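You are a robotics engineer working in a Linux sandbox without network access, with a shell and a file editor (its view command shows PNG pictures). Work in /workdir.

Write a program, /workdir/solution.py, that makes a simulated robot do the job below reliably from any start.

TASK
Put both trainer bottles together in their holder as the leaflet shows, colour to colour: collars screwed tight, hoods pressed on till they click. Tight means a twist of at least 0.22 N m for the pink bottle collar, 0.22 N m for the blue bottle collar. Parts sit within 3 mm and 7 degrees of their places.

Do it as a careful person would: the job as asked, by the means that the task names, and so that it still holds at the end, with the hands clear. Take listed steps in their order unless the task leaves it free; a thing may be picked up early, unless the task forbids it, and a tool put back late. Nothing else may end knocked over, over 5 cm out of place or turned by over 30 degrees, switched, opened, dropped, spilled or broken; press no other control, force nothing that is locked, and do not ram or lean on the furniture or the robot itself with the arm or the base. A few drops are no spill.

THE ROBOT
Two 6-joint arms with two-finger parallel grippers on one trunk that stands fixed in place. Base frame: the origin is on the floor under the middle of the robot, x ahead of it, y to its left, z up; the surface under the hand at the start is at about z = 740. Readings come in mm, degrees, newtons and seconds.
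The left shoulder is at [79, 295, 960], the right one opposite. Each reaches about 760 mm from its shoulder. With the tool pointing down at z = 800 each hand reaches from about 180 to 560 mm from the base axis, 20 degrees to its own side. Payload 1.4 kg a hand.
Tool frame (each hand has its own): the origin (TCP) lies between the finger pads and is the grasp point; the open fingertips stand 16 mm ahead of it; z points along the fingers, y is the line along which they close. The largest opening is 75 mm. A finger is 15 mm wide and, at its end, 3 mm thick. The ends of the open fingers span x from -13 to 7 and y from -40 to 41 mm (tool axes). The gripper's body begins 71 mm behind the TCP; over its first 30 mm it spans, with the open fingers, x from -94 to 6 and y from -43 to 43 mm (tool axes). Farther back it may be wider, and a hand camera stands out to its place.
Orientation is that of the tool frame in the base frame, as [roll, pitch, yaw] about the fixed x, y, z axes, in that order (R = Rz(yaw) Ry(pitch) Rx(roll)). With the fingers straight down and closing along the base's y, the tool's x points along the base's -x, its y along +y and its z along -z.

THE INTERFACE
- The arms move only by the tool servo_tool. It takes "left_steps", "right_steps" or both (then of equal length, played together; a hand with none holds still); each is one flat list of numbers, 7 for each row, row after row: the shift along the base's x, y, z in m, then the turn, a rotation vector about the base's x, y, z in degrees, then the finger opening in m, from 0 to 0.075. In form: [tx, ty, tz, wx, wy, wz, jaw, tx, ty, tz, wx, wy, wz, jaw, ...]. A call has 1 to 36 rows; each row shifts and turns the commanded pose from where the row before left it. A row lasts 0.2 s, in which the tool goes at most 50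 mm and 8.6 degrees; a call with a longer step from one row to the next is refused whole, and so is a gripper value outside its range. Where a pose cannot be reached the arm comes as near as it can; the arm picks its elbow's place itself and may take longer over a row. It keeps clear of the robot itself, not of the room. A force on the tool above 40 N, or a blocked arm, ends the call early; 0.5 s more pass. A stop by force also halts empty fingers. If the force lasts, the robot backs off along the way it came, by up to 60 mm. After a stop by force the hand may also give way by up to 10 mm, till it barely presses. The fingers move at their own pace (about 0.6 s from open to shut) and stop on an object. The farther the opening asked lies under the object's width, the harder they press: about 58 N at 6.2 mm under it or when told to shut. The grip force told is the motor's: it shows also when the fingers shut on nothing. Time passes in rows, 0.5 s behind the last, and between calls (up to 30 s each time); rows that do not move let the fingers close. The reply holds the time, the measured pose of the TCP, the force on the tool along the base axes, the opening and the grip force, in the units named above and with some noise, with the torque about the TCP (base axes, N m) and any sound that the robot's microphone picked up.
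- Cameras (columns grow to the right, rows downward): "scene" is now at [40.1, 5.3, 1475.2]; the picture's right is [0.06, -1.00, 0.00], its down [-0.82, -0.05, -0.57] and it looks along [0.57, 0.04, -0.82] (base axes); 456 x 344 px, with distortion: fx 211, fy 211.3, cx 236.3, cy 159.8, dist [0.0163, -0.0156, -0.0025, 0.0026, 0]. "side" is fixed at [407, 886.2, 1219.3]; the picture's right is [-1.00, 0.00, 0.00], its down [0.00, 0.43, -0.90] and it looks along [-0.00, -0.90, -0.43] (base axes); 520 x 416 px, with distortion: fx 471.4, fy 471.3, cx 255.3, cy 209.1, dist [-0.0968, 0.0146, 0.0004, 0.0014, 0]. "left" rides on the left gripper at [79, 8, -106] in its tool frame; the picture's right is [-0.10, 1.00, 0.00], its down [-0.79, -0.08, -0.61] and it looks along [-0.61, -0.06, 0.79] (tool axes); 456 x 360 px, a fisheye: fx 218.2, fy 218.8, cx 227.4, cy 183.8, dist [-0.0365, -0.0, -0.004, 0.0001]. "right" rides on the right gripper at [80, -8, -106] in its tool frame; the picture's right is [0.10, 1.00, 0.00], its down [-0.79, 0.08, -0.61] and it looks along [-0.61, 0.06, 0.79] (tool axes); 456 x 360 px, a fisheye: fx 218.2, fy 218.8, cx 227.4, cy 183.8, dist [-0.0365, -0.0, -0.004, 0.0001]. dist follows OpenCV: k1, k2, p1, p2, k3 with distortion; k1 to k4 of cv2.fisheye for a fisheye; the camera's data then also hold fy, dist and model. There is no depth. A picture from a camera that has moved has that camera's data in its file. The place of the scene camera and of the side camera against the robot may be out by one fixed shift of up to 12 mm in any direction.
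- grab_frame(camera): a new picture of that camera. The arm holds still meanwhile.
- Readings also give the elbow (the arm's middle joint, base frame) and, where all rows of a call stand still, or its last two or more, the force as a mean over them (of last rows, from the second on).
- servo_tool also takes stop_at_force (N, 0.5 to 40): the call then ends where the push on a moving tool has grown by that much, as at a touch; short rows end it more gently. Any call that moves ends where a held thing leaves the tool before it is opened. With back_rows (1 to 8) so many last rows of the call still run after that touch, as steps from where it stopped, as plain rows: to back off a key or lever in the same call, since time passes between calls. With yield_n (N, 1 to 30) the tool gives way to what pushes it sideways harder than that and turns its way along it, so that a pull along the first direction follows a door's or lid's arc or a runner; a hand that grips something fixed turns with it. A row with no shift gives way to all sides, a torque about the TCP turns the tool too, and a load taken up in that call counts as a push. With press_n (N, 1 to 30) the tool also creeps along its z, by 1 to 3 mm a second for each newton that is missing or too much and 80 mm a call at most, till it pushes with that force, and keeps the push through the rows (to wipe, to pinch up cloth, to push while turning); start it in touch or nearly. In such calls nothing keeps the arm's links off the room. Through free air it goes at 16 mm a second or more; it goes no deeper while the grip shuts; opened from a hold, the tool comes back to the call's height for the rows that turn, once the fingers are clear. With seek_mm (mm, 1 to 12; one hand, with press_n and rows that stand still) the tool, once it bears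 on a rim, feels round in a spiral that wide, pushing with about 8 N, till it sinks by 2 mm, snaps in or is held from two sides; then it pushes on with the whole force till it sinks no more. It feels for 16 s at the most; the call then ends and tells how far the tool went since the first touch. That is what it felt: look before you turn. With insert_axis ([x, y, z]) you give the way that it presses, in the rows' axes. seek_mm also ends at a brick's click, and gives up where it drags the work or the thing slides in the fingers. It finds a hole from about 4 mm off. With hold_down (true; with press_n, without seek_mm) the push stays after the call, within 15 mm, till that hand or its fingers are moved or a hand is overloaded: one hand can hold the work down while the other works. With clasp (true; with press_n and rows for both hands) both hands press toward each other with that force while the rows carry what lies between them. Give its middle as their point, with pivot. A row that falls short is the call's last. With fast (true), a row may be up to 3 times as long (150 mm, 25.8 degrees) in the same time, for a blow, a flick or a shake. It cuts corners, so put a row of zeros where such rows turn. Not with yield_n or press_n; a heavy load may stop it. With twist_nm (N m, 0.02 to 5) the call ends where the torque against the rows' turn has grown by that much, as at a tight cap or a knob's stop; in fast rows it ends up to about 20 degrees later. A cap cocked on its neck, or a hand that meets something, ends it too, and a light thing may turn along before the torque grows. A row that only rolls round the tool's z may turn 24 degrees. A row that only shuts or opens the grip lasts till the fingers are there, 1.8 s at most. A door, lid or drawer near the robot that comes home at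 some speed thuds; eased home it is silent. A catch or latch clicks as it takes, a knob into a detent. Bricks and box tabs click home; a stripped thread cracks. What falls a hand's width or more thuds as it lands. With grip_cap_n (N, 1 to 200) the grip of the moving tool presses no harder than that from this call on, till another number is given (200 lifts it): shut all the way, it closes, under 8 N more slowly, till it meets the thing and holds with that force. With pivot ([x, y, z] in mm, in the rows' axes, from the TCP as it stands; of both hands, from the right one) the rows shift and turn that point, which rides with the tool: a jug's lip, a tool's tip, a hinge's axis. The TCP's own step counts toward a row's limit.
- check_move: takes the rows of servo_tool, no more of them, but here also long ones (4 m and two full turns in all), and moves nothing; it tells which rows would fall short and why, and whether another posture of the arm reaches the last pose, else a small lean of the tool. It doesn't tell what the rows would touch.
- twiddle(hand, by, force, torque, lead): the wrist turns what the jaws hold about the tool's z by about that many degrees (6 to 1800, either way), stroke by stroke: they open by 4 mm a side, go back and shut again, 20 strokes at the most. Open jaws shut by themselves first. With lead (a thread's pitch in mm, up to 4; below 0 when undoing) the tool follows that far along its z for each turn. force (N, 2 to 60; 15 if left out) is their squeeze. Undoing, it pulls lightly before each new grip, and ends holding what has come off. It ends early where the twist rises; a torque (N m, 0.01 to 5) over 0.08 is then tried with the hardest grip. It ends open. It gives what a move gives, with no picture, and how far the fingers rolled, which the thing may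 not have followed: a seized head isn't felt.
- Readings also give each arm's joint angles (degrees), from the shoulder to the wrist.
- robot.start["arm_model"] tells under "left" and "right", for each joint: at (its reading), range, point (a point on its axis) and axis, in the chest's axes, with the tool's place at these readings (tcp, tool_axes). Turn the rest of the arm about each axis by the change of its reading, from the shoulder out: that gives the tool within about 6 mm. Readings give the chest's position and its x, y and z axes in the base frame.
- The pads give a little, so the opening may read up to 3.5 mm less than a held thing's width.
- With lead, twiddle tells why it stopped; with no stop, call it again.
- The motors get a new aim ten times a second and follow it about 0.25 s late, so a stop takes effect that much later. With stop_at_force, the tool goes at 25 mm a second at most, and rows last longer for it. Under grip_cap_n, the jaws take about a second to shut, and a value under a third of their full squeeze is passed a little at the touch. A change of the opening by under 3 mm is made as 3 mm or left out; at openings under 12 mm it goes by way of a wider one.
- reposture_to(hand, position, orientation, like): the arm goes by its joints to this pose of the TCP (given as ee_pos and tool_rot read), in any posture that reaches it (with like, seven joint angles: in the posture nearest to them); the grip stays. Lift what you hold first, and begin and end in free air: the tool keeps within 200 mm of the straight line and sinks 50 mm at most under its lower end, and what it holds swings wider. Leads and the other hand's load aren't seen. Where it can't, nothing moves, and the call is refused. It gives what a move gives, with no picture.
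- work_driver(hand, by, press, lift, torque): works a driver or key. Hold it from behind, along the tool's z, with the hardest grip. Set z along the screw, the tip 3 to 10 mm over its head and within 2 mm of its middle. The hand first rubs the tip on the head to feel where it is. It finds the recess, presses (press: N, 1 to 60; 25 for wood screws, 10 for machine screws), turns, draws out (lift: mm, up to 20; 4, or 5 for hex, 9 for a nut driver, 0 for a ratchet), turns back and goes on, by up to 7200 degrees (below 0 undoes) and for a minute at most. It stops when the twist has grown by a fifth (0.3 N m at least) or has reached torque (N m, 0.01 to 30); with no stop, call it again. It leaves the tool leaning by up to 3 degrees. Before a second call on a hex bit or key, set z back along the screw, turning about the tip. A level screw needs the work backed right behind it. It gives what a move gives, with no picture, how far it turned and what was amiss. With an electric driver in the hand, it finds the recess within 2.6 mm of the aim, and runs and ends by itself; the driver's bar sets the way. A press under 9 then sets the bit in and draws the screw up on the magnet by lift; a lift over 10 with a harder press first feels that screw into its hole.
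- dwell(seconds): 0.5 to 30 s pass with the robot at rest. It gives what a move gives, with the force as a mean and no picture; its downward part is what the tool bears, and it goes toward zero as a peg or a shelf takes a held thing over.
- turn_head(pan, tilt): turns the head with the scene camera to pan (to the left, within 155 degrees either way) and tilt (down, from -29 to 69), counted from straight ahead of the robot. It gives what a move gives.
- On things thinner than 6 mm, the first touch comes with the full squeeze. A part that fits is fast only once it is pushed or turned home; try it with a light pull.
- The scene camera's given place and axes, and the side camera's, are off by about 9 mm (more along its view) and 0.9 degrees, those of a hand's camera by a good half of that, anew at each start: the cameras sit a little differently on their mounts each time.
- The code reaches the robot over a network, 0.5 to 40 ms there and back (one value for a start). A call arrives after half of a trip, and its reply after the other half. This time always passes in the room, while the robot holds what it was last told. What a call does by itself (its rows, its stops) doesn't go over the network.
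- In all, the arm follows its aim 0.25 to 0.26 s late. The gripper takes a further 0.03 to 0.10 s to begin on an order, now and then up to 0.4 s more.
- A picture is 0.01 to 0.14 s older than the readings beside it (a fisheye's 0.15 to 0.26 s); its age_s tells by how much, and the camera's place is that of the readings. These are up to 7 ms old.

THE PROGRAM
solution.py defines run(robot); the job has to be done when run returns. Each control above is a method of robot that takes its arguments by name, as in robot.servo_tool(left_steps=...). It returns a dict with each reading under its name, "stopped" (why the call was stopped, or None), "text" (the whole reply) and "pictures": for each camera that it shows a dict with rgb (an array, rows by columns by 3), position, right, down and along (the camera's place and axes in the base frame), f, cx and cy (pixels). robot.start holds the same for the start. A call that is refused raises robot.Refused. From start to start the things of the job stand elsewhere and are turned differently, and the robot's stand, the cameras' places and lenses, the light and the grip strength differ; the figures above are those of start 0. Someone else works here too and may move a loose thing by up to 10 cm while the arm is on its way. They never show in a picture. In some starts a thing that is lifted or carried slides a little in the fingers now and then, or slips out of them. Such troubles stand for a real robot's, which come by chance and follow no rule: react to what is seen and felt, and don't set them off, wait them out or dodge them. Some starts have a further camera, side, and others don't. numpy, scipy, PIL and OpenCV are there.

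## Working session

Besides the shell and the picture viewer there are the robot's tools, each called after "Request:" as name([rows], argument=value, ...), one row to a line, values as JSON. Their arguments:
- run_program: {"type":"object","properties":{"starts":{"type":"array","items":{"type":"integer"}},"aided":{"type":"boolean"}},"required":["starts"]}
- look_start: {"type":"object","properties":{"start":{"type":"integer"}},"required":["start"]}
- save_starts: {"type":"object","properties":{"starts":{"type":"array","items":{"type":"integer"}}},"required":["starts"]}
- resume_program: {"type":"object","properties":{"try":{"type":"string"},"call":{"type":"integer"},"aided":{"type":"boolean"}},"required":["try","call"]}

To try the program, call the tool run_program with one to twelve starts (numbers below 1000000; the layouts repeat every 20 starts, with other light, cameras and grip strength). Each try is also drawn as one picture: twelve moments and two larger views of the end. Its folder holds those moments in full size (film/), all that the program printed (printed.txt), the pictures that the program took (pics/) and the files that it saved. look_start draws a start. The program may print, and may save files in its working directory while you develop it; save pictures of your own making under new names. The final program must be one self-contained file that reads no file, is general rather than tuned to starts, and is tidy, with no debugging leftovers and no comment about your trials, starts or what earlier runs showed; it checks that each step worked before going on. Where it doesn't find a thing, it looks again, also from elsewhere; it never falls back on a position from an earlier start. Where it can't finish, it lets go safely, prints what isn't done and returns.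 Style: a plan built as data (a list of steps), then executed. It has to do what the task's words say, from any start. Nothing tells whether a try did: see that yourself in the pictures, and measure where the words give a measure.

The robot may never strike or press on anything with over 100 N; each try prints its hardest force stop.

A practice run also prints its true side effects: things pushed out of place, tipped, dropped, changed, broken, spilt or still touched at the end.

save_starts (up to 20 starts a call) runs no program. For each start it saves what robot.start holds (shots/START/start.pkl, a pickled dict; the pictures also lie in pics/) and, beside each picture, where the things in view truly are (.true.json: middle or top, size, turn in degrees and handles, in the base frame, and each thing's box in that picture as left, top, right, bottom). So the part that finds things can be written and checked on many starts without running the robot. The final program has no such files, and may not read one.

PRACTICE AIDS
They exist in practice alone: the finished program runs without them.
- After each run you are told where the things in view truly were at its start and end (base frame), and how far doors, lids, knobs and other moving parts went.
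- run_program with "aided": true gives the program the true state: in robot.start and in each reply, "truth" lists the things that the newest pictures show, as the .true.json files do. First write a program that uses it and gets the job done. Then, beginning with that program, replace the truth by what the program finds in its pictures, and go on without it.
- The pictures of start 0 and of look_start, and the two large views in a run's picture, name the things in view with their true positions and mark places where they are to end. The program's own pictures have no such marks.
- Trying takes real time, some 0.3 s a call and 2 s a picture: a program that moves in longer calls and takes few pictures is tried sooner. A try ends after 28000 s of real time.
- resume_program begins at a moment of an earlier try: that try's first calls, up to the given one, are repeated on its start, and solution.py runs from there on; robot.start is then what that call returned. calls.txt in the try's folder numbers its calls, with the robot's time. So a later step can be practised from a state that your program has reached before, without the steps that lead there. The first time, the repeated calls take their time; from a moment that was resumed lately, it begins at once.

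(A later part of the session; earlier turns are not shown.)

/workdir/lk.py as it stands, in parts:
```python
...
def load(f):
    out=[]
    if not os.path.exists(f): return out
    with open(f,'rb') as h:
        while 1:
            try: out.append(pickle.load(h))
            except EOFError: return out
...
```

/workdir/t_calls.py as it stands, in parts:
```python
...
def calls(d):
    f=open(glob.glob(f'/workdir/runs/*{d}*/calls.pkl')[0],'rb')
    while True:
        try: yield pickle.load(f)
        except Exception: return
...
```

```bash
cd /workdir; cat > t_seat.py <<'EOF'
import sys,glob; sys.path.insert(0,'/workdir'); args=sys.argv[1:]; sys.argv=['x']
from lk import load
import numpy as np
def get(T,name,near=None):
    L=[t for t in T if name in t['name']]
    if near is not None: L=[t for t in L if np.hypot(*(np.array(t['centre'][:2])-near[:2]))<8]
    return L[0] if L else None
for d in sorted(sum((glob.glob(f'runs/{a}*') for a in args),[])):
    C=load(d+'/calls.pkl')
    for col in ('pink','blue'):
        seq=[]
        for n,name,kw,e in C:
            T=e.get('truth') or []
            if name!='grab_frame': continue
            b=get(T,col+' trainer'); c=b and get(T,col+' bottle collar',np.array(b['centre']))
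            if c and c['centre'][2]<866 and c['centre'][2]>850 and b['centre'][2]==804:
                te=get(T,'teat',np.array(b['centre'])); te=get([t for t in T if 'hood' not in t['name']],'teat',np.array(b['centre'])); st=get(T,'straw',np.array(b['centre'])); ri=get(T,'handle',np.array(b['centre']))
                seq.append((n,(b['yaw']-c['yaw'])%360,c['centre'][2],*c['foot_top_z'],c['tilt'],te and (te['yaw']-b['yaw'])%360,st and (st['yaw']-b['yaw'])%360,ri and (ri['yaw']-b['yaw'])%360,te and te['foot_top_z'],st and st['foot_top_z']))
        if len(seq)<5: continue
        a=0;out=[];last=None
        for s in seq:
            if last is not None: a+=(s[1]-last+30)%360-30
            last=s[1]; out.append((a,s))
        lo,hi=-1e9,1e9
        for a_,s in out:
            if s[5]==0 and a_>100:
                z=(a-a_)/120
                lo=max(lo,s[2]-.5-z); hi=min(hi,s[2]+.5-z)
        print(d,col,'total',a,f'final z {lo:.2f}..{hi:.2f}')
        p=None
        for a_,s in out:
            if p is None or abs(a_-p)>1: print('     ',s[0],f'{a_-a:5.0f}',s[2:]); p=a_
EOF
python3 t_seat.py 015 013_start62
```

```text
runs/013_start62 pink total 789.0 final z 857.17..857.23
      398  -789 (864.0, 851.0, 877.0, 1, 94.0, 70.0, 138.0, [861.0, 902.0], [775.0, 873.0])
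      402  -730 (863.0, 851.0, 876.0, 0, 94.0, 69.0, 137.0, [861.0, 901.0], [775.0, 872.0])
      417  -674 (863.0, 850.0, 875.0, 0, 93.0, 70.0, 138.0, [861.0, 901.0], [775.0, 872.0])
      425  -585 (862.0, 850.0, 875.0, 0, 93.0, 70.0, 138.0, [861.0, 901.0], [775.0, 872.0])
      433  -529 (862.0, 849.0, 874.0, 0, 93.0, 69.0, 137.0, [861.0, 901.0], [775.0, 872.0])
      443  -430 (861.0, 848.0, 873.0, 0, 94.0, 71.0, 138.0, [861.0, 901.0], [775.0, 872.0])
      479  -379 (860.0, 848.0, 873.0, 0, 93.0, 70.0, 138.0, [861.0, 901.0], [775.0, 872.0])
      489  -331 (860.0, 847.0, 872.0, 0, 93.0, 70.0, 137.0, [861.0, 901.0], [775.0, 872.0])
      497  -283 (860.0, 847.0, 872.0, 0, 93.0, 70.0, 138.0, [861.0, 901.0], [775.0, 872.0])
      507  -201 (859.0, 846.0, 871.0, 0, 98.0, 75.0, 137.0, [861.0, 901.0], [775.0, 872.0])
      515  -152 (858.0, 846.0, 871.0, 0, 96.0, 74.0, 137.0, [861.0, 901.0], [775.0, 872.0])
      527   -93 (858.0, 845.0, 870.0, 0, 99.0, 77.0, 177.0, [861.0, 901.0], [775.0, 872.0])
      535   -56 (858.0, 845.0, 870.0, 0, 99.0, 77.0, 177.0, [861.0, 901.0], [775.0, 872.0])
      545   -39 (858.0, 845.0, 870.0, 0, 98.0, 76.0, 180.0, [861.0, 901.0], [775.0, 872.0])
      555   -32 (857.0, 845.0, 870.0, 0, 98.0, 76.0, 195.0, [861.0, 901.0], [775.0, 872.0])
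      565   -20 (857.0, 845.0, 870.0, 0, 98.0, 76.0, 196.0, [861.0, 901.0], [775.0, 872.0])
      574   -14 (857.0, 845.0, 870.0, 0, 98.0, 76.0, 196.0, [861.0, 901.0], [775.0, 872.0])
      631    -2 (857.0, 845.0, 870.0, 0, 91.0, 75.0, 196.0, [861.0, 901.0], [775.0, 872.0])
      652     0 (857.0, 845.0, 870.0, 0, 90.0, 75.0, 195.0, [861.0, 901.0], [775.0, 872.0])
runs/013_start62 blue total 814.0 final z 857.29..857.27
      695  -814 (864.0, 852.0, 877.0, 0, 8.0, 19.0, 351.0, [862.0, 902.0], [775.0, 873.0])
      699  -753 (863.0, 851.0, 876.0, 0, 8.0, 18.0, 351.0, [861.0, 901.0], [775.0, 872.0])
      712  -615 (862.0, 850.0, 875.0, 0, 8.0, 19.0, 351.0, [861.0, 901.0], [775.0, 872.0])
      720  -478 (861.0, 848.0, 873.0, 0, 9.0, 19.0, 351.0, [861.0, 901.0], [775.0, 872.0])
      728  -355 (860.0, 847.0, 872.0, 0, 9.0, 19.0, 351.0, [861.0, 901.0], [775.0, 872.0])
      735  -218 (859.0, 846.0, 871.0, 0, 9.0, 19.0, 351.0, [861.0, 901.0], [775.0, 872.0])
      745  -100 (858.0, 845.0, 870.0, 0, 7.0, 19.0, 352.0, [861.0, 901.0], [775.0, 872.0])
      753   -28 (858.0, 845.0, 870.0, 0, 6.0, 19.0, 353.0, [861.0, 901.0], [775.0, 872.0])
      795   -25 (858.0, 845.0, 870.0, 0, 4.0, 18.0, 354.0, [861.0, 901.0], [775.0, 872.0])
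      810    -7 (857.0, 845.0, 870.0, 0, 3.0, 18.0, 354.0, [861.0, 901.0], [775.0, 872.0])
      820     0 (857.0, 845.0, 870.0, 0, 3.0, 18.0, 354.0, [861.0, 901.0], [775.0, 872.0])
runs/015_start73 blue total 794.0 final z 856.50..856.55
      215  -794 (863.0, 850.0, 875.0, 0, 95.0, 114.0, 320.0, [861.0, 901.0], [775.0, 872.0])
      227  -648 (862.0, 849.0, 874.0, 0, 95.0, 113.0, 320.0, [861.0, 901.0], [775.0, 872.0])
      236  -501 (861.0, 848.0, 873.0, 0, 94.0, 113.0, 320.0, [861.0, 901.0], [775.0, 872.0])
      245  -354 (859.0, 847.0, 872.0, 0, 95.0, 114.0, 320.0, [861.0, 901.0], [775.0, 872.0])
      254  -206 (858.0, 846.0, 871.0, 0, 94.0, 113.0, 320.0, [861.0, 901.0], [775.0, 872.0])
      263   -70 (857.0, 845.0, 870.0, 0, 93.0, 113.0, 319.0, [861.0, 901.0], [775.0, 872.0])
      272    -5 (857.0, 845.0, 870.0, 0, 87.0, 111.0, 316.0, [861.0, 901.0], [775.0, 872.0])
      281     0 (857.0, 845.0, 870.0, 0, 85.0, 111.0, 317.0, [861.0, 901.0], [775.0, 872.0])
runs/015_start74 pink total 879.0 final z 856.51..856.43
      196  -879 (864.0, 851.0, 877.0, 1, 59.0, 36.0, 15.0, [861.0, 902.0], [775.0, 873.0])
      202  -752 (863.0, 850.0, 875.0, 0, 59.0, 36.0, 15.0, [861.0, 901.0], [775.0, 872.0])
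      216  -608 (861.0, 849.0, 874.0, 0, 58.0, 35.0, 15.0, [861.0, 901.0], [775.0, 872.0])
      225  -463 (860.0, 848.0, 873.0, 0, 60.0, 36.0, 15.0, [861.0, 901.0], [775.0, 872.0])
      234  -318 (859.0, 847.0, 872.0, 0, 59.0, 35.0, 15.0, [861.0, 901.0], [775.0, 872.0])
      242  -173 (858.0, 845.0, 870.0, 0, 59.0, 35.0, 15.0, [861.0, 901.0], [775.0, 872.0])
      250   -39 (857.0, 845.0, 870.0, 0, 57.0, 35.0, 15.0, [861.0, 901.0], [775.0, 872.0])
      259     1 (857.0, 845.0, 870.0, 0, 52.0, 33.0, 13.0, [861.0, 901.0], [775.0, 872.0])
      366    -1 (857.0, 845.0, 870.0, 0, 53.0, 34.0, 13.0, [861.0, 901.0], [775.0, 872.0])
runs/015_start75 blue total 859.0 final z 857.36..856.92
      231  -859 (864.0, 851.0, 877.0, 1, 7.0, 26.0, 47.0, [861.0, 902.0], [775.0, 873.0])
      238  -729 (863.0, 850.0, 875.0, 0, 7.0, 26.0, 48.0, [861.0, 901.0], [775.0, 872.0])
      251  -725 (863.0, 850.0, 875.0, 0, 8.0, 26.0, 48.0, [861.0, 901.0], [775.0, 872.0])
      260  -670 (862.0, 850.0, 875.0, 0, 7.0, 26.0, 48.0, [861.0, 901.0], [775.0, 872.0])
      270  -606 (862.0, 849.0, 874.0, 0, 7.0, 26.0, 48.0, [861.0, 901.0], [775.0, 872.0])
      279  -522 (861.0, 848.0, 873.0, 0, 6.0, 25.0, 47.0, [861.0, 901.0], [775.0, 872.0])
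      288  -399 (860.0, 847.0, 872.0, 0, 6.0, 24.0, 47.0, [861.0, 901.0], [775.0, 872.0])
      297  -299 (859.0, 847.0, 872.0, 0, 7.0, 25.0, 48.0, [861.0, 901.0], [775.0, 872.0])
      307  -153 (858.0, 845.0, 870.0, 0, 7.0, 26.0, 48.0, [861.0, 901.0], [775.0, 872.0])
      316   -68 (858.0, 845.0, 870.0, 0, 6.0, 25.0, 48.0, [861.0, 901.0], [775.0, 872.0])
      326   -17 (857.0, 845.0, 870.0, 0, 3.0, 24.0, 46.0, [861.0, 901.0], [775.0, 872.0])
      377   -13 (857.0, 845.0, 870.0, 0, 1.0, 23.0, 47.0, [861.0, 901.0], [775.0, 872.0])
      454     1 (857.0, 845.0, 870.0, 0, 359.0, 22.0, 45.0, [861.0, 901.0], [775.0, 872.0])
runs/015_start76 pink total 857.0 final z 857.50..856.62
      208  -857 (864.0, 851.0, 876.0, 0, 220.0, 205.0, 169.0, [861.0, 901.0], [775.0, 873.0])
      214  -725 (863.0, 850.0, 875.0, 0, 220.0, 205.0, 168.0, [861.0, 901.0], [775.0, 872.0])
      227  -586 (861.0, 849.0, 874.0, 0, 220.0, 205.0, 169.0, [861.0, 901.0], [775.0, 872.0])
      236  -441 (860.0, 848.0, 873.0, 0, 220.0, 205.0, 169.0, [861.0, 901.0], [775.0, 872.0])
      245  -294 (859.0, 847.0, 872.0, 0, 218.0, 203.0, 169.0, [861.0, 901.0], [775.0, 872.0])
      256  -150 (858.0, 845.0, 870.0, 0, 218.0, 203.0, 169.0, [861.0, 901.0], [775.0, 872.0])
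      265   -42 (857.0, 845.0, 870.0, 0, 216.0, 203.0, 168.0, [861.0, 901.0], [775.0, 872.0])
      274    -2 (857.0, 845.0, 870.0, 0, 215.0, 202.0, 168.0, [861.0, 901.0], [775.0, 872.0])
      286     1 (857.0, 845.0, 870.0, 0, 214.0, 202.0, 167.0, [861.0, 901.0], [775.0, 872.0])
runs/015_start77 blue total 272.0 final z 860.58..860.96
      209  -272 (863.0, 850.0, 875.0, 0, 349.0, 15.0, 12.0, [861.0, 901.0], [775.0, 872.0])
      222  -184 (862.0, 850.0, 875.0, 0, 348.0, 14.0, 11.0, [861.0, 901.0], [775.0, 872.0])
      232  -111 (862.0, 849.0, 874.0, 0, 348.0, 13.0, 12.0, [861.0, 901.0], [775.0, 872.0])
      243   -65 (861.0, 849.0, 874.0, 0, 348.0, 14.0, 11.0, [861.0, 901.0], [775.0, 872.0])
      253   -20 (861.0, 848.0, 873.0, 0, 349.0, 15.0, 11.0, [861.0, 901.0], [775.0, 872.0])
      263   -14 (861.0, 848.0, 873.0, 0, 350.0, 15.0, 9.0, [861.0, 901.0], [775.0, 872.0])
      272    -9 (861.0, 848.0, 873.0, 0, 350.0, 15.0, 9.0, [861.0, 901.0], [775.0, 872.0])
      293    -1 (861.0, 848.0, 873.0, 0, 350.0, 15.0, 10.0, [861.0, 901.0], [775.0, 872.0])
runs/015_start78 pink total 908.0 final z 856.50..856.35
      251  -908 (864.0, 851.0, 877.0, 1, 359.0, 335.0, 41.0, [861.0, 902.0], [775.0, 873.0])
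      257  -790 (863.0, 850.0, 875.0, 0, 358.0, 335.0, 41.0, [861.0, 901.0], [775.0, 872.0])
      266  -644 (862.0, 849.0, 874.0, 0, 358.0, 335.0, 41.0, [861.0, 901.0], [775.0, 872.0])
      277  -498 (860.0, 848.0, 873.0, 0, 358.0, 335.0, 41.0, [861.0, 901.0], [775.0, 872.0])
      286  -350 (859.0, 847.0, 872.0, 0, 358.0, 335.0, 42.0, [861.0, 901.0], [775.0, 872.0])
      297  -203 (858.0, 845.0, 870.0, 0, 357.0, 334.0, 41.0, [861.0, 901.0], [775.0, 872.0])
      306   -80 (857.0, 845.0, 870.0, 0, 356.0, 334.0, 40.0, [861.0, 901.0], [775.0, 872.0])
      315    -6 (857.0, 845.0, 870.0, 0, 353.0, 333.0, 39.0, [861.0, 901.0], [775.0, 872.0])
      326    -4 (857.0, 845.0, 870.0, 0, 352.0, 333.0, 39.0, [861.0, 901.0], [775.0, 872.0])
      381     0 (857.0, 845.0, 870.0, 0, 350.0, 332.0, 38.0, [861.0, 901.0], [775.0, 872.0])
runs/015_start79 blue total 793.0 final z 857.50..857.35
      203  -793 (864.0, 851.0, 877.0, 1, 2.0, 25.0, 4.0, [861.0, 902.0], [775.0, 874.0])
      207  -689 (863.0, 850.0, 875.0, 0, 1.0, 24.0, 4.0, [861.0, 901.0], [775.0, 872.0])
      216  -578 (862.0, 849.0, 874.0, 0, 5.0, 27.0, 3.0, [861.0, 901.0], [775.0, 872.0])
      225  -431 (861.0, 848.0, 873.0, 0, 4.0, 26.0, 4.0, [861.0, 901.0], [775.0, 872.0])
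      234  -285 (860.0, 847.0, 872.0, 0, 5.0, 27.0, 5.0, [861.0, 901.0], [775.0, 872.0])
      245  -138 (858.0, 846.0, 871.0, 0, 3.0, 25.0, 5.0, [861.0, 901.0], [775.0, 872.0])
      254   -50 (858.0, 845.0, 870.0, 0, 2.0, 25.0, 6.0, [861.0, 901.0], [775.0, 872.0])
      263     0 (858.0, 845.0, 870.0, 0, 2.0, 25.0, 7.0, [861.0, 901.0], [775.0, 872.0])
runs/015_start80 pink total 829.0 final z 857.27..856.50
      204  -829 (864.0, 851.0, 877.0, 0, 187.0, 182.0, 230.0, [861.0, 902.0], [775.0, 873.0])
      210  -694 (863.0, 850.0, 875.0, 0, 187.0, 182.0, 230.0, [861.0, 901.0], [775.0, 872.0])
      223  -552 (861.0, 849.0, 874.0, 0, 186.0, 181.0, 230.0, [861.0, 901.0], [775.0, 872.0])
      233  -404 (860.0, 848.0, 873.0, 0, 186.0, 181.0, 229.0, [861.0, 901.0], [775.0, 872.0])
      242  -318 (859.0, 847.0, 872.0, 0, 186.0, 181.0, 229.0, [861.0, 901.0], [775.0, 872.0])
      253  -172 (858.0, 846.0, 871.0, 0, 186.0, 181.0, 229.0, [861.0, 901.0], [775.0, 872.0])
      262   -91 (858.0, 845.0, 870.0, 0, 185.0, 181.0, 229.0, [861.0, 901.0], [775.0, 872.0])
      272   -35 (857.0, 845.0, 870.0, 0, 184.0, 180.0, 229.0, [861.0, 901.0], [775.0, 872.0])
      281   -29 (857.0, 845.0, 870.0, 0, 184.0, 181.0, 229.0, [861.0, 901.0], [775.0, 872.0])
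      390   -27 (857.0, 845.0, 870.0, 0, 182.0, 178.0, 229.0, [861.0, 901.0], [775.0, 872.0])
      540   -21 (857.0, 844.0, 869.0, 0, 176.0, 175.0, 230.0, [860.0, 900.0], [774.0, 872.0])
      567   -19 (857.0, 845.0, 870.0, 0, 176.0, 176.0, 230.0, [861.0, 901.0], [774.0, 872.0])
      644     0 (856.0, 844.0, 869.0, 0, 171.0, 175.0, 231.0, [860.0, 900.0], [773.0, 871.0])
runs/015_start81 blue total 731.0 final z 857.50..857.67
      366  -731 (864.0, 851.0, 877.0, 0, 200.0, 226.0, 239.0, [861.0, 902.0], [775.0, 873.0])
      372  -636 (863.0, 850.0, 875.0, 0, 199.0, 225.0, 238.0, [861.0, 901.0], [775.0, 872.0])
      381  -519 (862.0, 849.0, 874.0, 0, 200.0, 226.0, 239.0, [861.0, 901.0], [775.0, 872.0])
      391  -401 (861.0, 848.0, 873.0, 0, 200.0, 226.0, 239.0, [861.0, 901.0], [775.0, 872.0])
      400  -337 (860.0, 848.0, 873.0, 0, 199.0, 225.0, 238.0, [861.0, 901.0], [775.0, 872.0])
      409  -274 (860.0, 847.0, 872.0, 0, 199.0, 225.0, 238.0, [861.0, 901.0], [775.0, 872.0])
      418  -164 (859.0, 847.0, 872.0, 0, 200.0, 226.0, 239.0, [861.0, 901.0], [775.0, 872.0])
      427  -100 (858.0, 846.0, 871.0, 0, 201.0, 226.0, 238.0, [861.0, 901.0], [775.0, 872.0])
      436   -23 (858.0, 845.0, 870.0, 0, 202.0, 226.0, 238.0, [861.0, 901.0], [775.0, 872.0])
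      445    -6 (858.0, 845.0, 870.0, 0, 202.0, 226.0, 238.0, [861.0, 901.0], [775.0, 872.0])
      487     0 (858.0, 845.0, 870.0, 0, 201.0, 226.0, 238.0, [861.0, 901.0], [775.0, 872.0])
runs/015_start82 pink total 302.0 final z 861.13..861.50
      288  -302 (864.0, 851.0, 877.0, 0, 80.0, 66.0, 122.0, [862.0, 902.0], [775.0, 873.0])
      308  -253 (863.0, 851.0, 876.0, 0, 78.0, 64.0, 121.0, [861.0, 901.0], [775.0, 872.0])
      317  -194 (863.0, 850.0, 875.0, 0, 79.0, 65.0, 122.0, [861.0, 901.0], [775.0, 872.0])
      328  -164 (863.0, 850.0, 875.0, 0, 78.0, 64.0, 122.0, [861.0, 901.0], [775.0, 872.0])
      339   -78 (862.0, 849.0, 874.0, 0, 78.0, 65.0, 123.0, [861.0, 901.0], [775.0, 872.0])
      356     0 (861.0, 849.0, 874.0, 0, 78.0, 65.0, 123.0, [861.0, 901.0], [775.0, 872.0])
```

```bash
cd /workdir; grep -n "wring\|back \|===== tighten\|     T " runs/013_start62/out.txt | sed -n '/tighten pink/,/tighten blue/p' | cut -c1-330 | head -20;  grep -n "wring\|back \|===== tighten\|     T " runs/013_start62/out.txt | sed -n '/tighten blue/,$p' | cut -c1-330 | head -20; ls runs | cut -c1-3 | uniq -c; grep -l "wring" runs/*/out.txt
```

```text
358:===== tighten pink collar call 516 t=501.7 cpu=47
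360:     T  we [549.6 -56.3 754. ] y103 t0 bo [549. -56. 804.] y120 t0 ri [549. -55. 812.] y-103 t0 co [549. -56. 858.] y1 t0
365:     T  we [549.6 -56.3 754. ] y103 t0 bo [549. -56. 804.] y39 t0 ri [549. -56. 812.] y-144 t0 co [549. -56. 858.] y-139 t0
370:     T  we [549.6 -56.3 754. ] y103 t0 bo [549. -56. 804.] y-51 t0 ri [549. -55. 812.] y126 t0 co [549. -56. 858.] y94 t0
375:     T  we [549.6 -56.3 754. ] y103 t0 bo [548. -56. 804.] y-68 t0 ri [549. -55. 812.] y112 t0 co [548. -56. 858.] y60 t0
380:     T  we [549.6 -56.3 754. ] y103 t0 bo [549. -56. 804.] y-81 t0 ri [549. -55. 812.] y114 t0 co [549. -56. 857.] y40 t0
385:     T  we [549.6 -56.3 754. ] y103 t0 bo [549. -56. 804.] y-90 t0 ri [549. -56. 812.] y106 t0 co [549. -56. 857.] y19 t0
390:     T  we [549.6 -56.3 754. ] y103 t0 bo [549. -56. 804.] y-100 t0 ri [549. -56. 812.] y96 t0 co [549. -56. 857.] y3 t0
399:  wring left [(-0.02, -0.08), (-0.07, -0.04), (0.17, 0.06), (0.21, 0.16), (0.23, 0.18), (0.24, 0.17), (0.28, 0.21), (0.29, 0.22), (0.34, 0.27), (0.35, 0.33), (0.39, 0.37), (0.34, 0.33), (0.49, 0.41)] False
403:  wring left [(0.03, 0.02), (-0.08, -0.07), (0.01, -0.19), (0.38, 0.26), (0.43, 0.36), (0.46, 0.4), (0.43, 0.44), (0.48, 0.42), (0.47, 0.44), (0.53, 0.5)] True
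406:     T  we [549.6 -56.3 754. ] y103 t0 bo [550. -56. 804.] y-101 t0 ri [549. -56. 812.] y95 t0 st [549. -56. 824.] y-26 t0 te [549. -56. 881.] y-10 t0 co [550. -56. 857.] y-10 t0
410:     T  we [549.6 -56.3 754. ] y103 t0 bo [550. -56. 804.] y-101 t0 ri [549. -56. 812.] y95 t0 co [550. -56. 857.] y-10 t0
417:     T  we [549.6 -56.3 754. ] y103 t0 bo [549. -56. 804.] y120 t0 ri [550. -56. 812.] y-44 t0 co [549. -56. 857.] y-150 t0
422:     T  we [549.6 -56.3 754. ] y103 t0 bo [549. -56. 804.] y88 t0 ri [549. -56. 812.] y-77 t0 co [549. -56. 857.] y177 t0
423:     T  we [549.6 -56.3 754. ] y103 t0 bo [549. -56. 804.] y88 t0 ri [549. -56. 812.] y-77 t0 st [549. -56. 824.] y163 t0 te [549. -56. 881.] y178 t0 co [549. -56. 857.] y177 t0
457:     T  we [520.4  70.3 754. ] y103 t0 bo [522.  70. 804.] y-137 t0 ri [522.  70. 812.] y-146 t0 st [522.  70. 824.] y-119 t0 te [522.  70. 881.] y-129 t0 co [522.  70. 863.] y-141 t0
461:     T  we [520.4  70.3 754. ] y103 t0 bo [522.  70. 804.] y-137 t0 ri [522.  70. 812.] y-146 t0 co [522.  70. 863.] y-141 t0
468:     T  we [520.4  70.3 754. ] y103 t0 bo [521.  70. 804.] y-139 t0 ri [522.  70. 812.] y-148 t0 co [521.  70. 862.] y79 t0
473:     T  we [520.4  70.3 754. ] y103 t0 bo [521.  70. 804.] y-142 t0 ri [522.  70. 812.] y-151 t0 co [521.  70. 861.] y-61 t0
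478:     T  we [520.4  70.3 754. ] y103 t0 bo [522.  70. 804.] y-159 t0 ri [522.  70. 812.] y-168 t0 co [522.  70. 860.] y159 t0
496:===== tighten blue collar call 754 t=818.9 cpu=68
498:     T  we [520.4  70.3 754. ] y103 t0 bo [522.  70. 804.] y107 t0 ri [521.  70. 812.] y100 t0 co [522.  70. 858.] y98 t0
503:     T  we [520.4  70.3 754. ] y103 t0 bo [522.  70. 804.] y89 t0 ri [522.  70. 812.] y83 t0 co [522.  70. 858.] y80 t0
512:  wring right [(0.03, 0.02), (0.14, 0.18), (0.33, 0.27), (0.41, 0.34), (0.48, 0.45)] True
515:     T  we [522.5  70.6 754. ] y102 t0 bo [522.  70. 804.] y89 t0 ri [521.  70. 812.] y83 t0 st [521.  70. 824.] y107 t0 te [522.  70. 881.] y93 t0 co [522.  70. 858.] y77 t0
519:     T  we [522.5  70.6 754. ] y102 t0 bo [522.  70. 804.] y89 t0 ri [521.  70. 812.] y83 t0 co [522.  70. 858.] y77 t0
526:     T  we [522.5  70.6 754. ] y102 t0 bo [522.  70. 804.] y-22 t0 ri [523.  70. 812.] y-28 t0 co [522.  70. 857.] y-52 t0
531:     T  we [522.5  70.6 754. ] y102 t0 bo [522.  70. 804.] y-64 t0 ri [523.  70. 812.] y-70 t0 co [522.  70. 857.] y-101 t0
536:     T  we [522.5  70.6 754. ] y102 t0 bo [522.  70. 804.] y-70 t0 ri [522.  69. 812.] y-75 t0 co [522.  70. 857.] y-107 t0
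537:     T  we [522.5  70.6 754. ] y102 t0 bo [522.  70. 804.] y-70 t0 ri [522.  69. 812.] y-75 t0 st [523.  70. 824.] y-52 t0 te [523.  70. 881.] y-67 t0 co [522.  70. 857.] y-107 t0
571:     T  we [549.5 -56.6 754. ] y102 t0 bo [549. -57. 804.] y88 t0 ri [549. -56. 812.] y-77 t0 st [549. -57. 824.] y163 t0 te [549. -56. 881.] y178 t0 co [549. -57. 857.] y177 t0 ho [549. -57. 887.] y-134 t0
      1 002
      1 003
      2 004
      1 005
      5 006
     12 007
      6 008
      1 009
      1 010
      1 011
      1 012
     12 013
      2 014
     12 015
runs/012_start44/out.txt
runs/013_start62/out.txt
runs/015_start74/out.txt
runs/015_start75/out.txt
runs/015_start76/out.txt
runs/015_start80/out.txt
```

```bash
cd /workdir; python3 - <<'EOF'
import sys; sys.argv=['x']
from lk import load
C=load('runs/015_start74/calls.pkl')
for n,name,kw,e in C:
    if n==283:
        print(name,kw); print({k:v for k,v in e.items() if k not in('png','truth')})
    if name=='grab_frame' and 284<n<295:
        for t in e['truth']: 
            if 'pink' in t['name'] or 'teat' in t['name']: print(t)
        break
EOF
ls runs/015_start74; cat runs/015_start74/printed.txt; tail -5 runs/015_start74/calls.txt
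```

```text
servo_tool {'left_steps': [-0.0002558, -0.0026764, -0.0190713, -0.7550642, -0.7636244, -0.2414456, 0.0685, 0.0, 0.0, 0.0, 0.0, 0.0, 0.0, 0.0685]}
{'stopped': None, 'time_s': 346.6, 'left_ee_pos': [301.8, -5.2, 891.7], 'left_tool_rot': [-176.7, 49.4, 123.9], 'left_contact_force': [0.4, -0.2, 1.5], 'left_wrist_torque': [0.04, 0.05, 0.02], 'left_gripper_width': 68.8, 'left_grip_force': 0.1, 'left_joint angles': [48.2, 2.0, 0.0, 136.0, -6.8, 80.7, -5.2], 'left_elbow': [79.1, 278.0, 1224.0], 'right_ee_pos': [304.8, -8.3, 810.3], 'right_tool_rot': [179.6, -54.9, 109.5], 'right_contact_force': [0.0, 0.5, 0.1], 'right_wrist_torque': [0.02, -0.03, 0.0], 'right_gripper_width': 52.9, 'right_grip_force': 29.9, 'right_joint angles': [25.0, 40.3, 0.0, 123.3, 7.7, 35.5, 100.2], 'right_elbow': [233.0, -219.0, 1161.1], "left joints allow a turn about the tool's z of": [110.0, -120.0], 'chest position': [0.0, -0.1, 960.0], 'chest axes': [[1.0, 0.0, 0.0], [0.0, 1.0, 0.0], [0.0, 0.0, 1.0]], 'head pan, tilt': [-5.8, 62.4], 'text': "time_s: 346.6\nleft_ee_pos: [301.8, -5.2, 891.7]\nleft_tool_rot: [-176.7, 49.4, 123.9]\nleft_contact_force: [0.4, -0.2, 1.5]\nleft_wrist_torque: [0.04, 0.05, 0.02]\nleft_gripper_width: 68.8\nleft_grip_force: 0.1\nleft_joint angles: [48.2, 2.0, 0.0, 136.0, -6.8, 80.7, -5.2]\nleft_elbow: [79.1, 278.0, 1224.0]\nright_ee_pos: [304.8, -8.3, 810.3]\nright_tool_rot: [179.6, -54.9, 109.5]\nright_contact_force: [0.0, 0.5, 0.1]\nright_wrist_torque: [0.02, -0.03, 0.0]\nright_gripper_width: 52.9\nright_grip_force: 29.9\nright_joint angles: [25.0, 40.3, 0.0, 123.3, 7.7, 35.5, 100.2]\nright_elbow: [233.0, -219.0, 1161.1]\nleft joints allow a turn about the tool's z of: [110.0, -120.0]\nchest position: [0.0, -0.1, 960.0]\nchest axes: [[1.0, 0.0, 0.0], [0.0, 1.0, 0.0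], [0.0, 0.0, 1.0]]\nhead pan, tilt: [-5.8, 62.4]"}
{'name': 'pink trainer bottle', 'centre': [306.0, -8.0, 804.0], 'size': [54.0, 54.0, 112.0], 'yaw': -83.0, 'tilt': 0, 'foot_top_z': [748.0, 860.0]}
{'name': 'pink handle ring', 'centre': [306.0, -8.0, 812.0], 'size': [117.0, 51.0, 63.0], 'yaw': -71.0, 'tilt': 0, 'foot_top_z': [781.0, 844.0]}
{'name': 'wide teat', 'centre': [306.0, -8.0, 881.0], 'size': [39.0, 39.0, 40.0], 'yaw': -31.0, 'tilt': 0, 'foot_top_z': [861.0, 901.0]}
{'name': 'wide teat', 'centre': [342.0, -274.0, 764.0], 'size': [39.0, 39.0, 40.0], 'yaw': -88.0, 'tilt': 0, 'foot_top_z': [744.0, 784.0]}
{'name': 'pink bottle collar', 'centre': [306.0, -8.0, 857.0], 'size': [52.0, 51.0, 25.0], 'yaw': -79.0, 'tilt': 0, 'foot_top_z': [845.0, 870.0]}
{'name': 'pink teat hood', 'centre': [270.0, 265.0, 766.0], 'size': [54.0, 52.0, 44.0], 'yaw': -90.0, 'tilt': 0, 'foot_top_z': [744.0, 788.0]}
{'name': 'blue teat hood', 'centre': [282.0, -329.0, 766.0], 'size': [54.0, 52.0, 44.0], 'yaw': -88.0, 'tilt': 0, 'foot_top_z': [744.0, 788.0]}
calls.pkl
calls.txt
film
film.png
looks.pkl
out.txt
pics
printed.txt
solution.py
start.pkl
state_align_pink_ring.pkl
state_check_pink_hood.pkl
state_fail_tighten_pink_collar_645.pkl
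state_fit_blue_bottle.pkl
state_fit_pink_bottle.pkl
state_fit_pink_collar.pkl
state_fit_pink_hood.pkl
state_fit_pink_ring.pkl
state_fit_pink_straw.pkl
state_fit_pink_teat.pkl
state_screw_down_pink_collar.pkl
state_survey.pkl
state_tighten_pink_collar.pkl
retighten pink collar: the pink collar does not get tight
late
left 1 t 760.8 calls 648
644 755.6 s servo_tool
645 756.9 s servo_tool
646 758.0 s servo_tool
647 759.3 s servo_tool
648 760.8 s servo_tool
```

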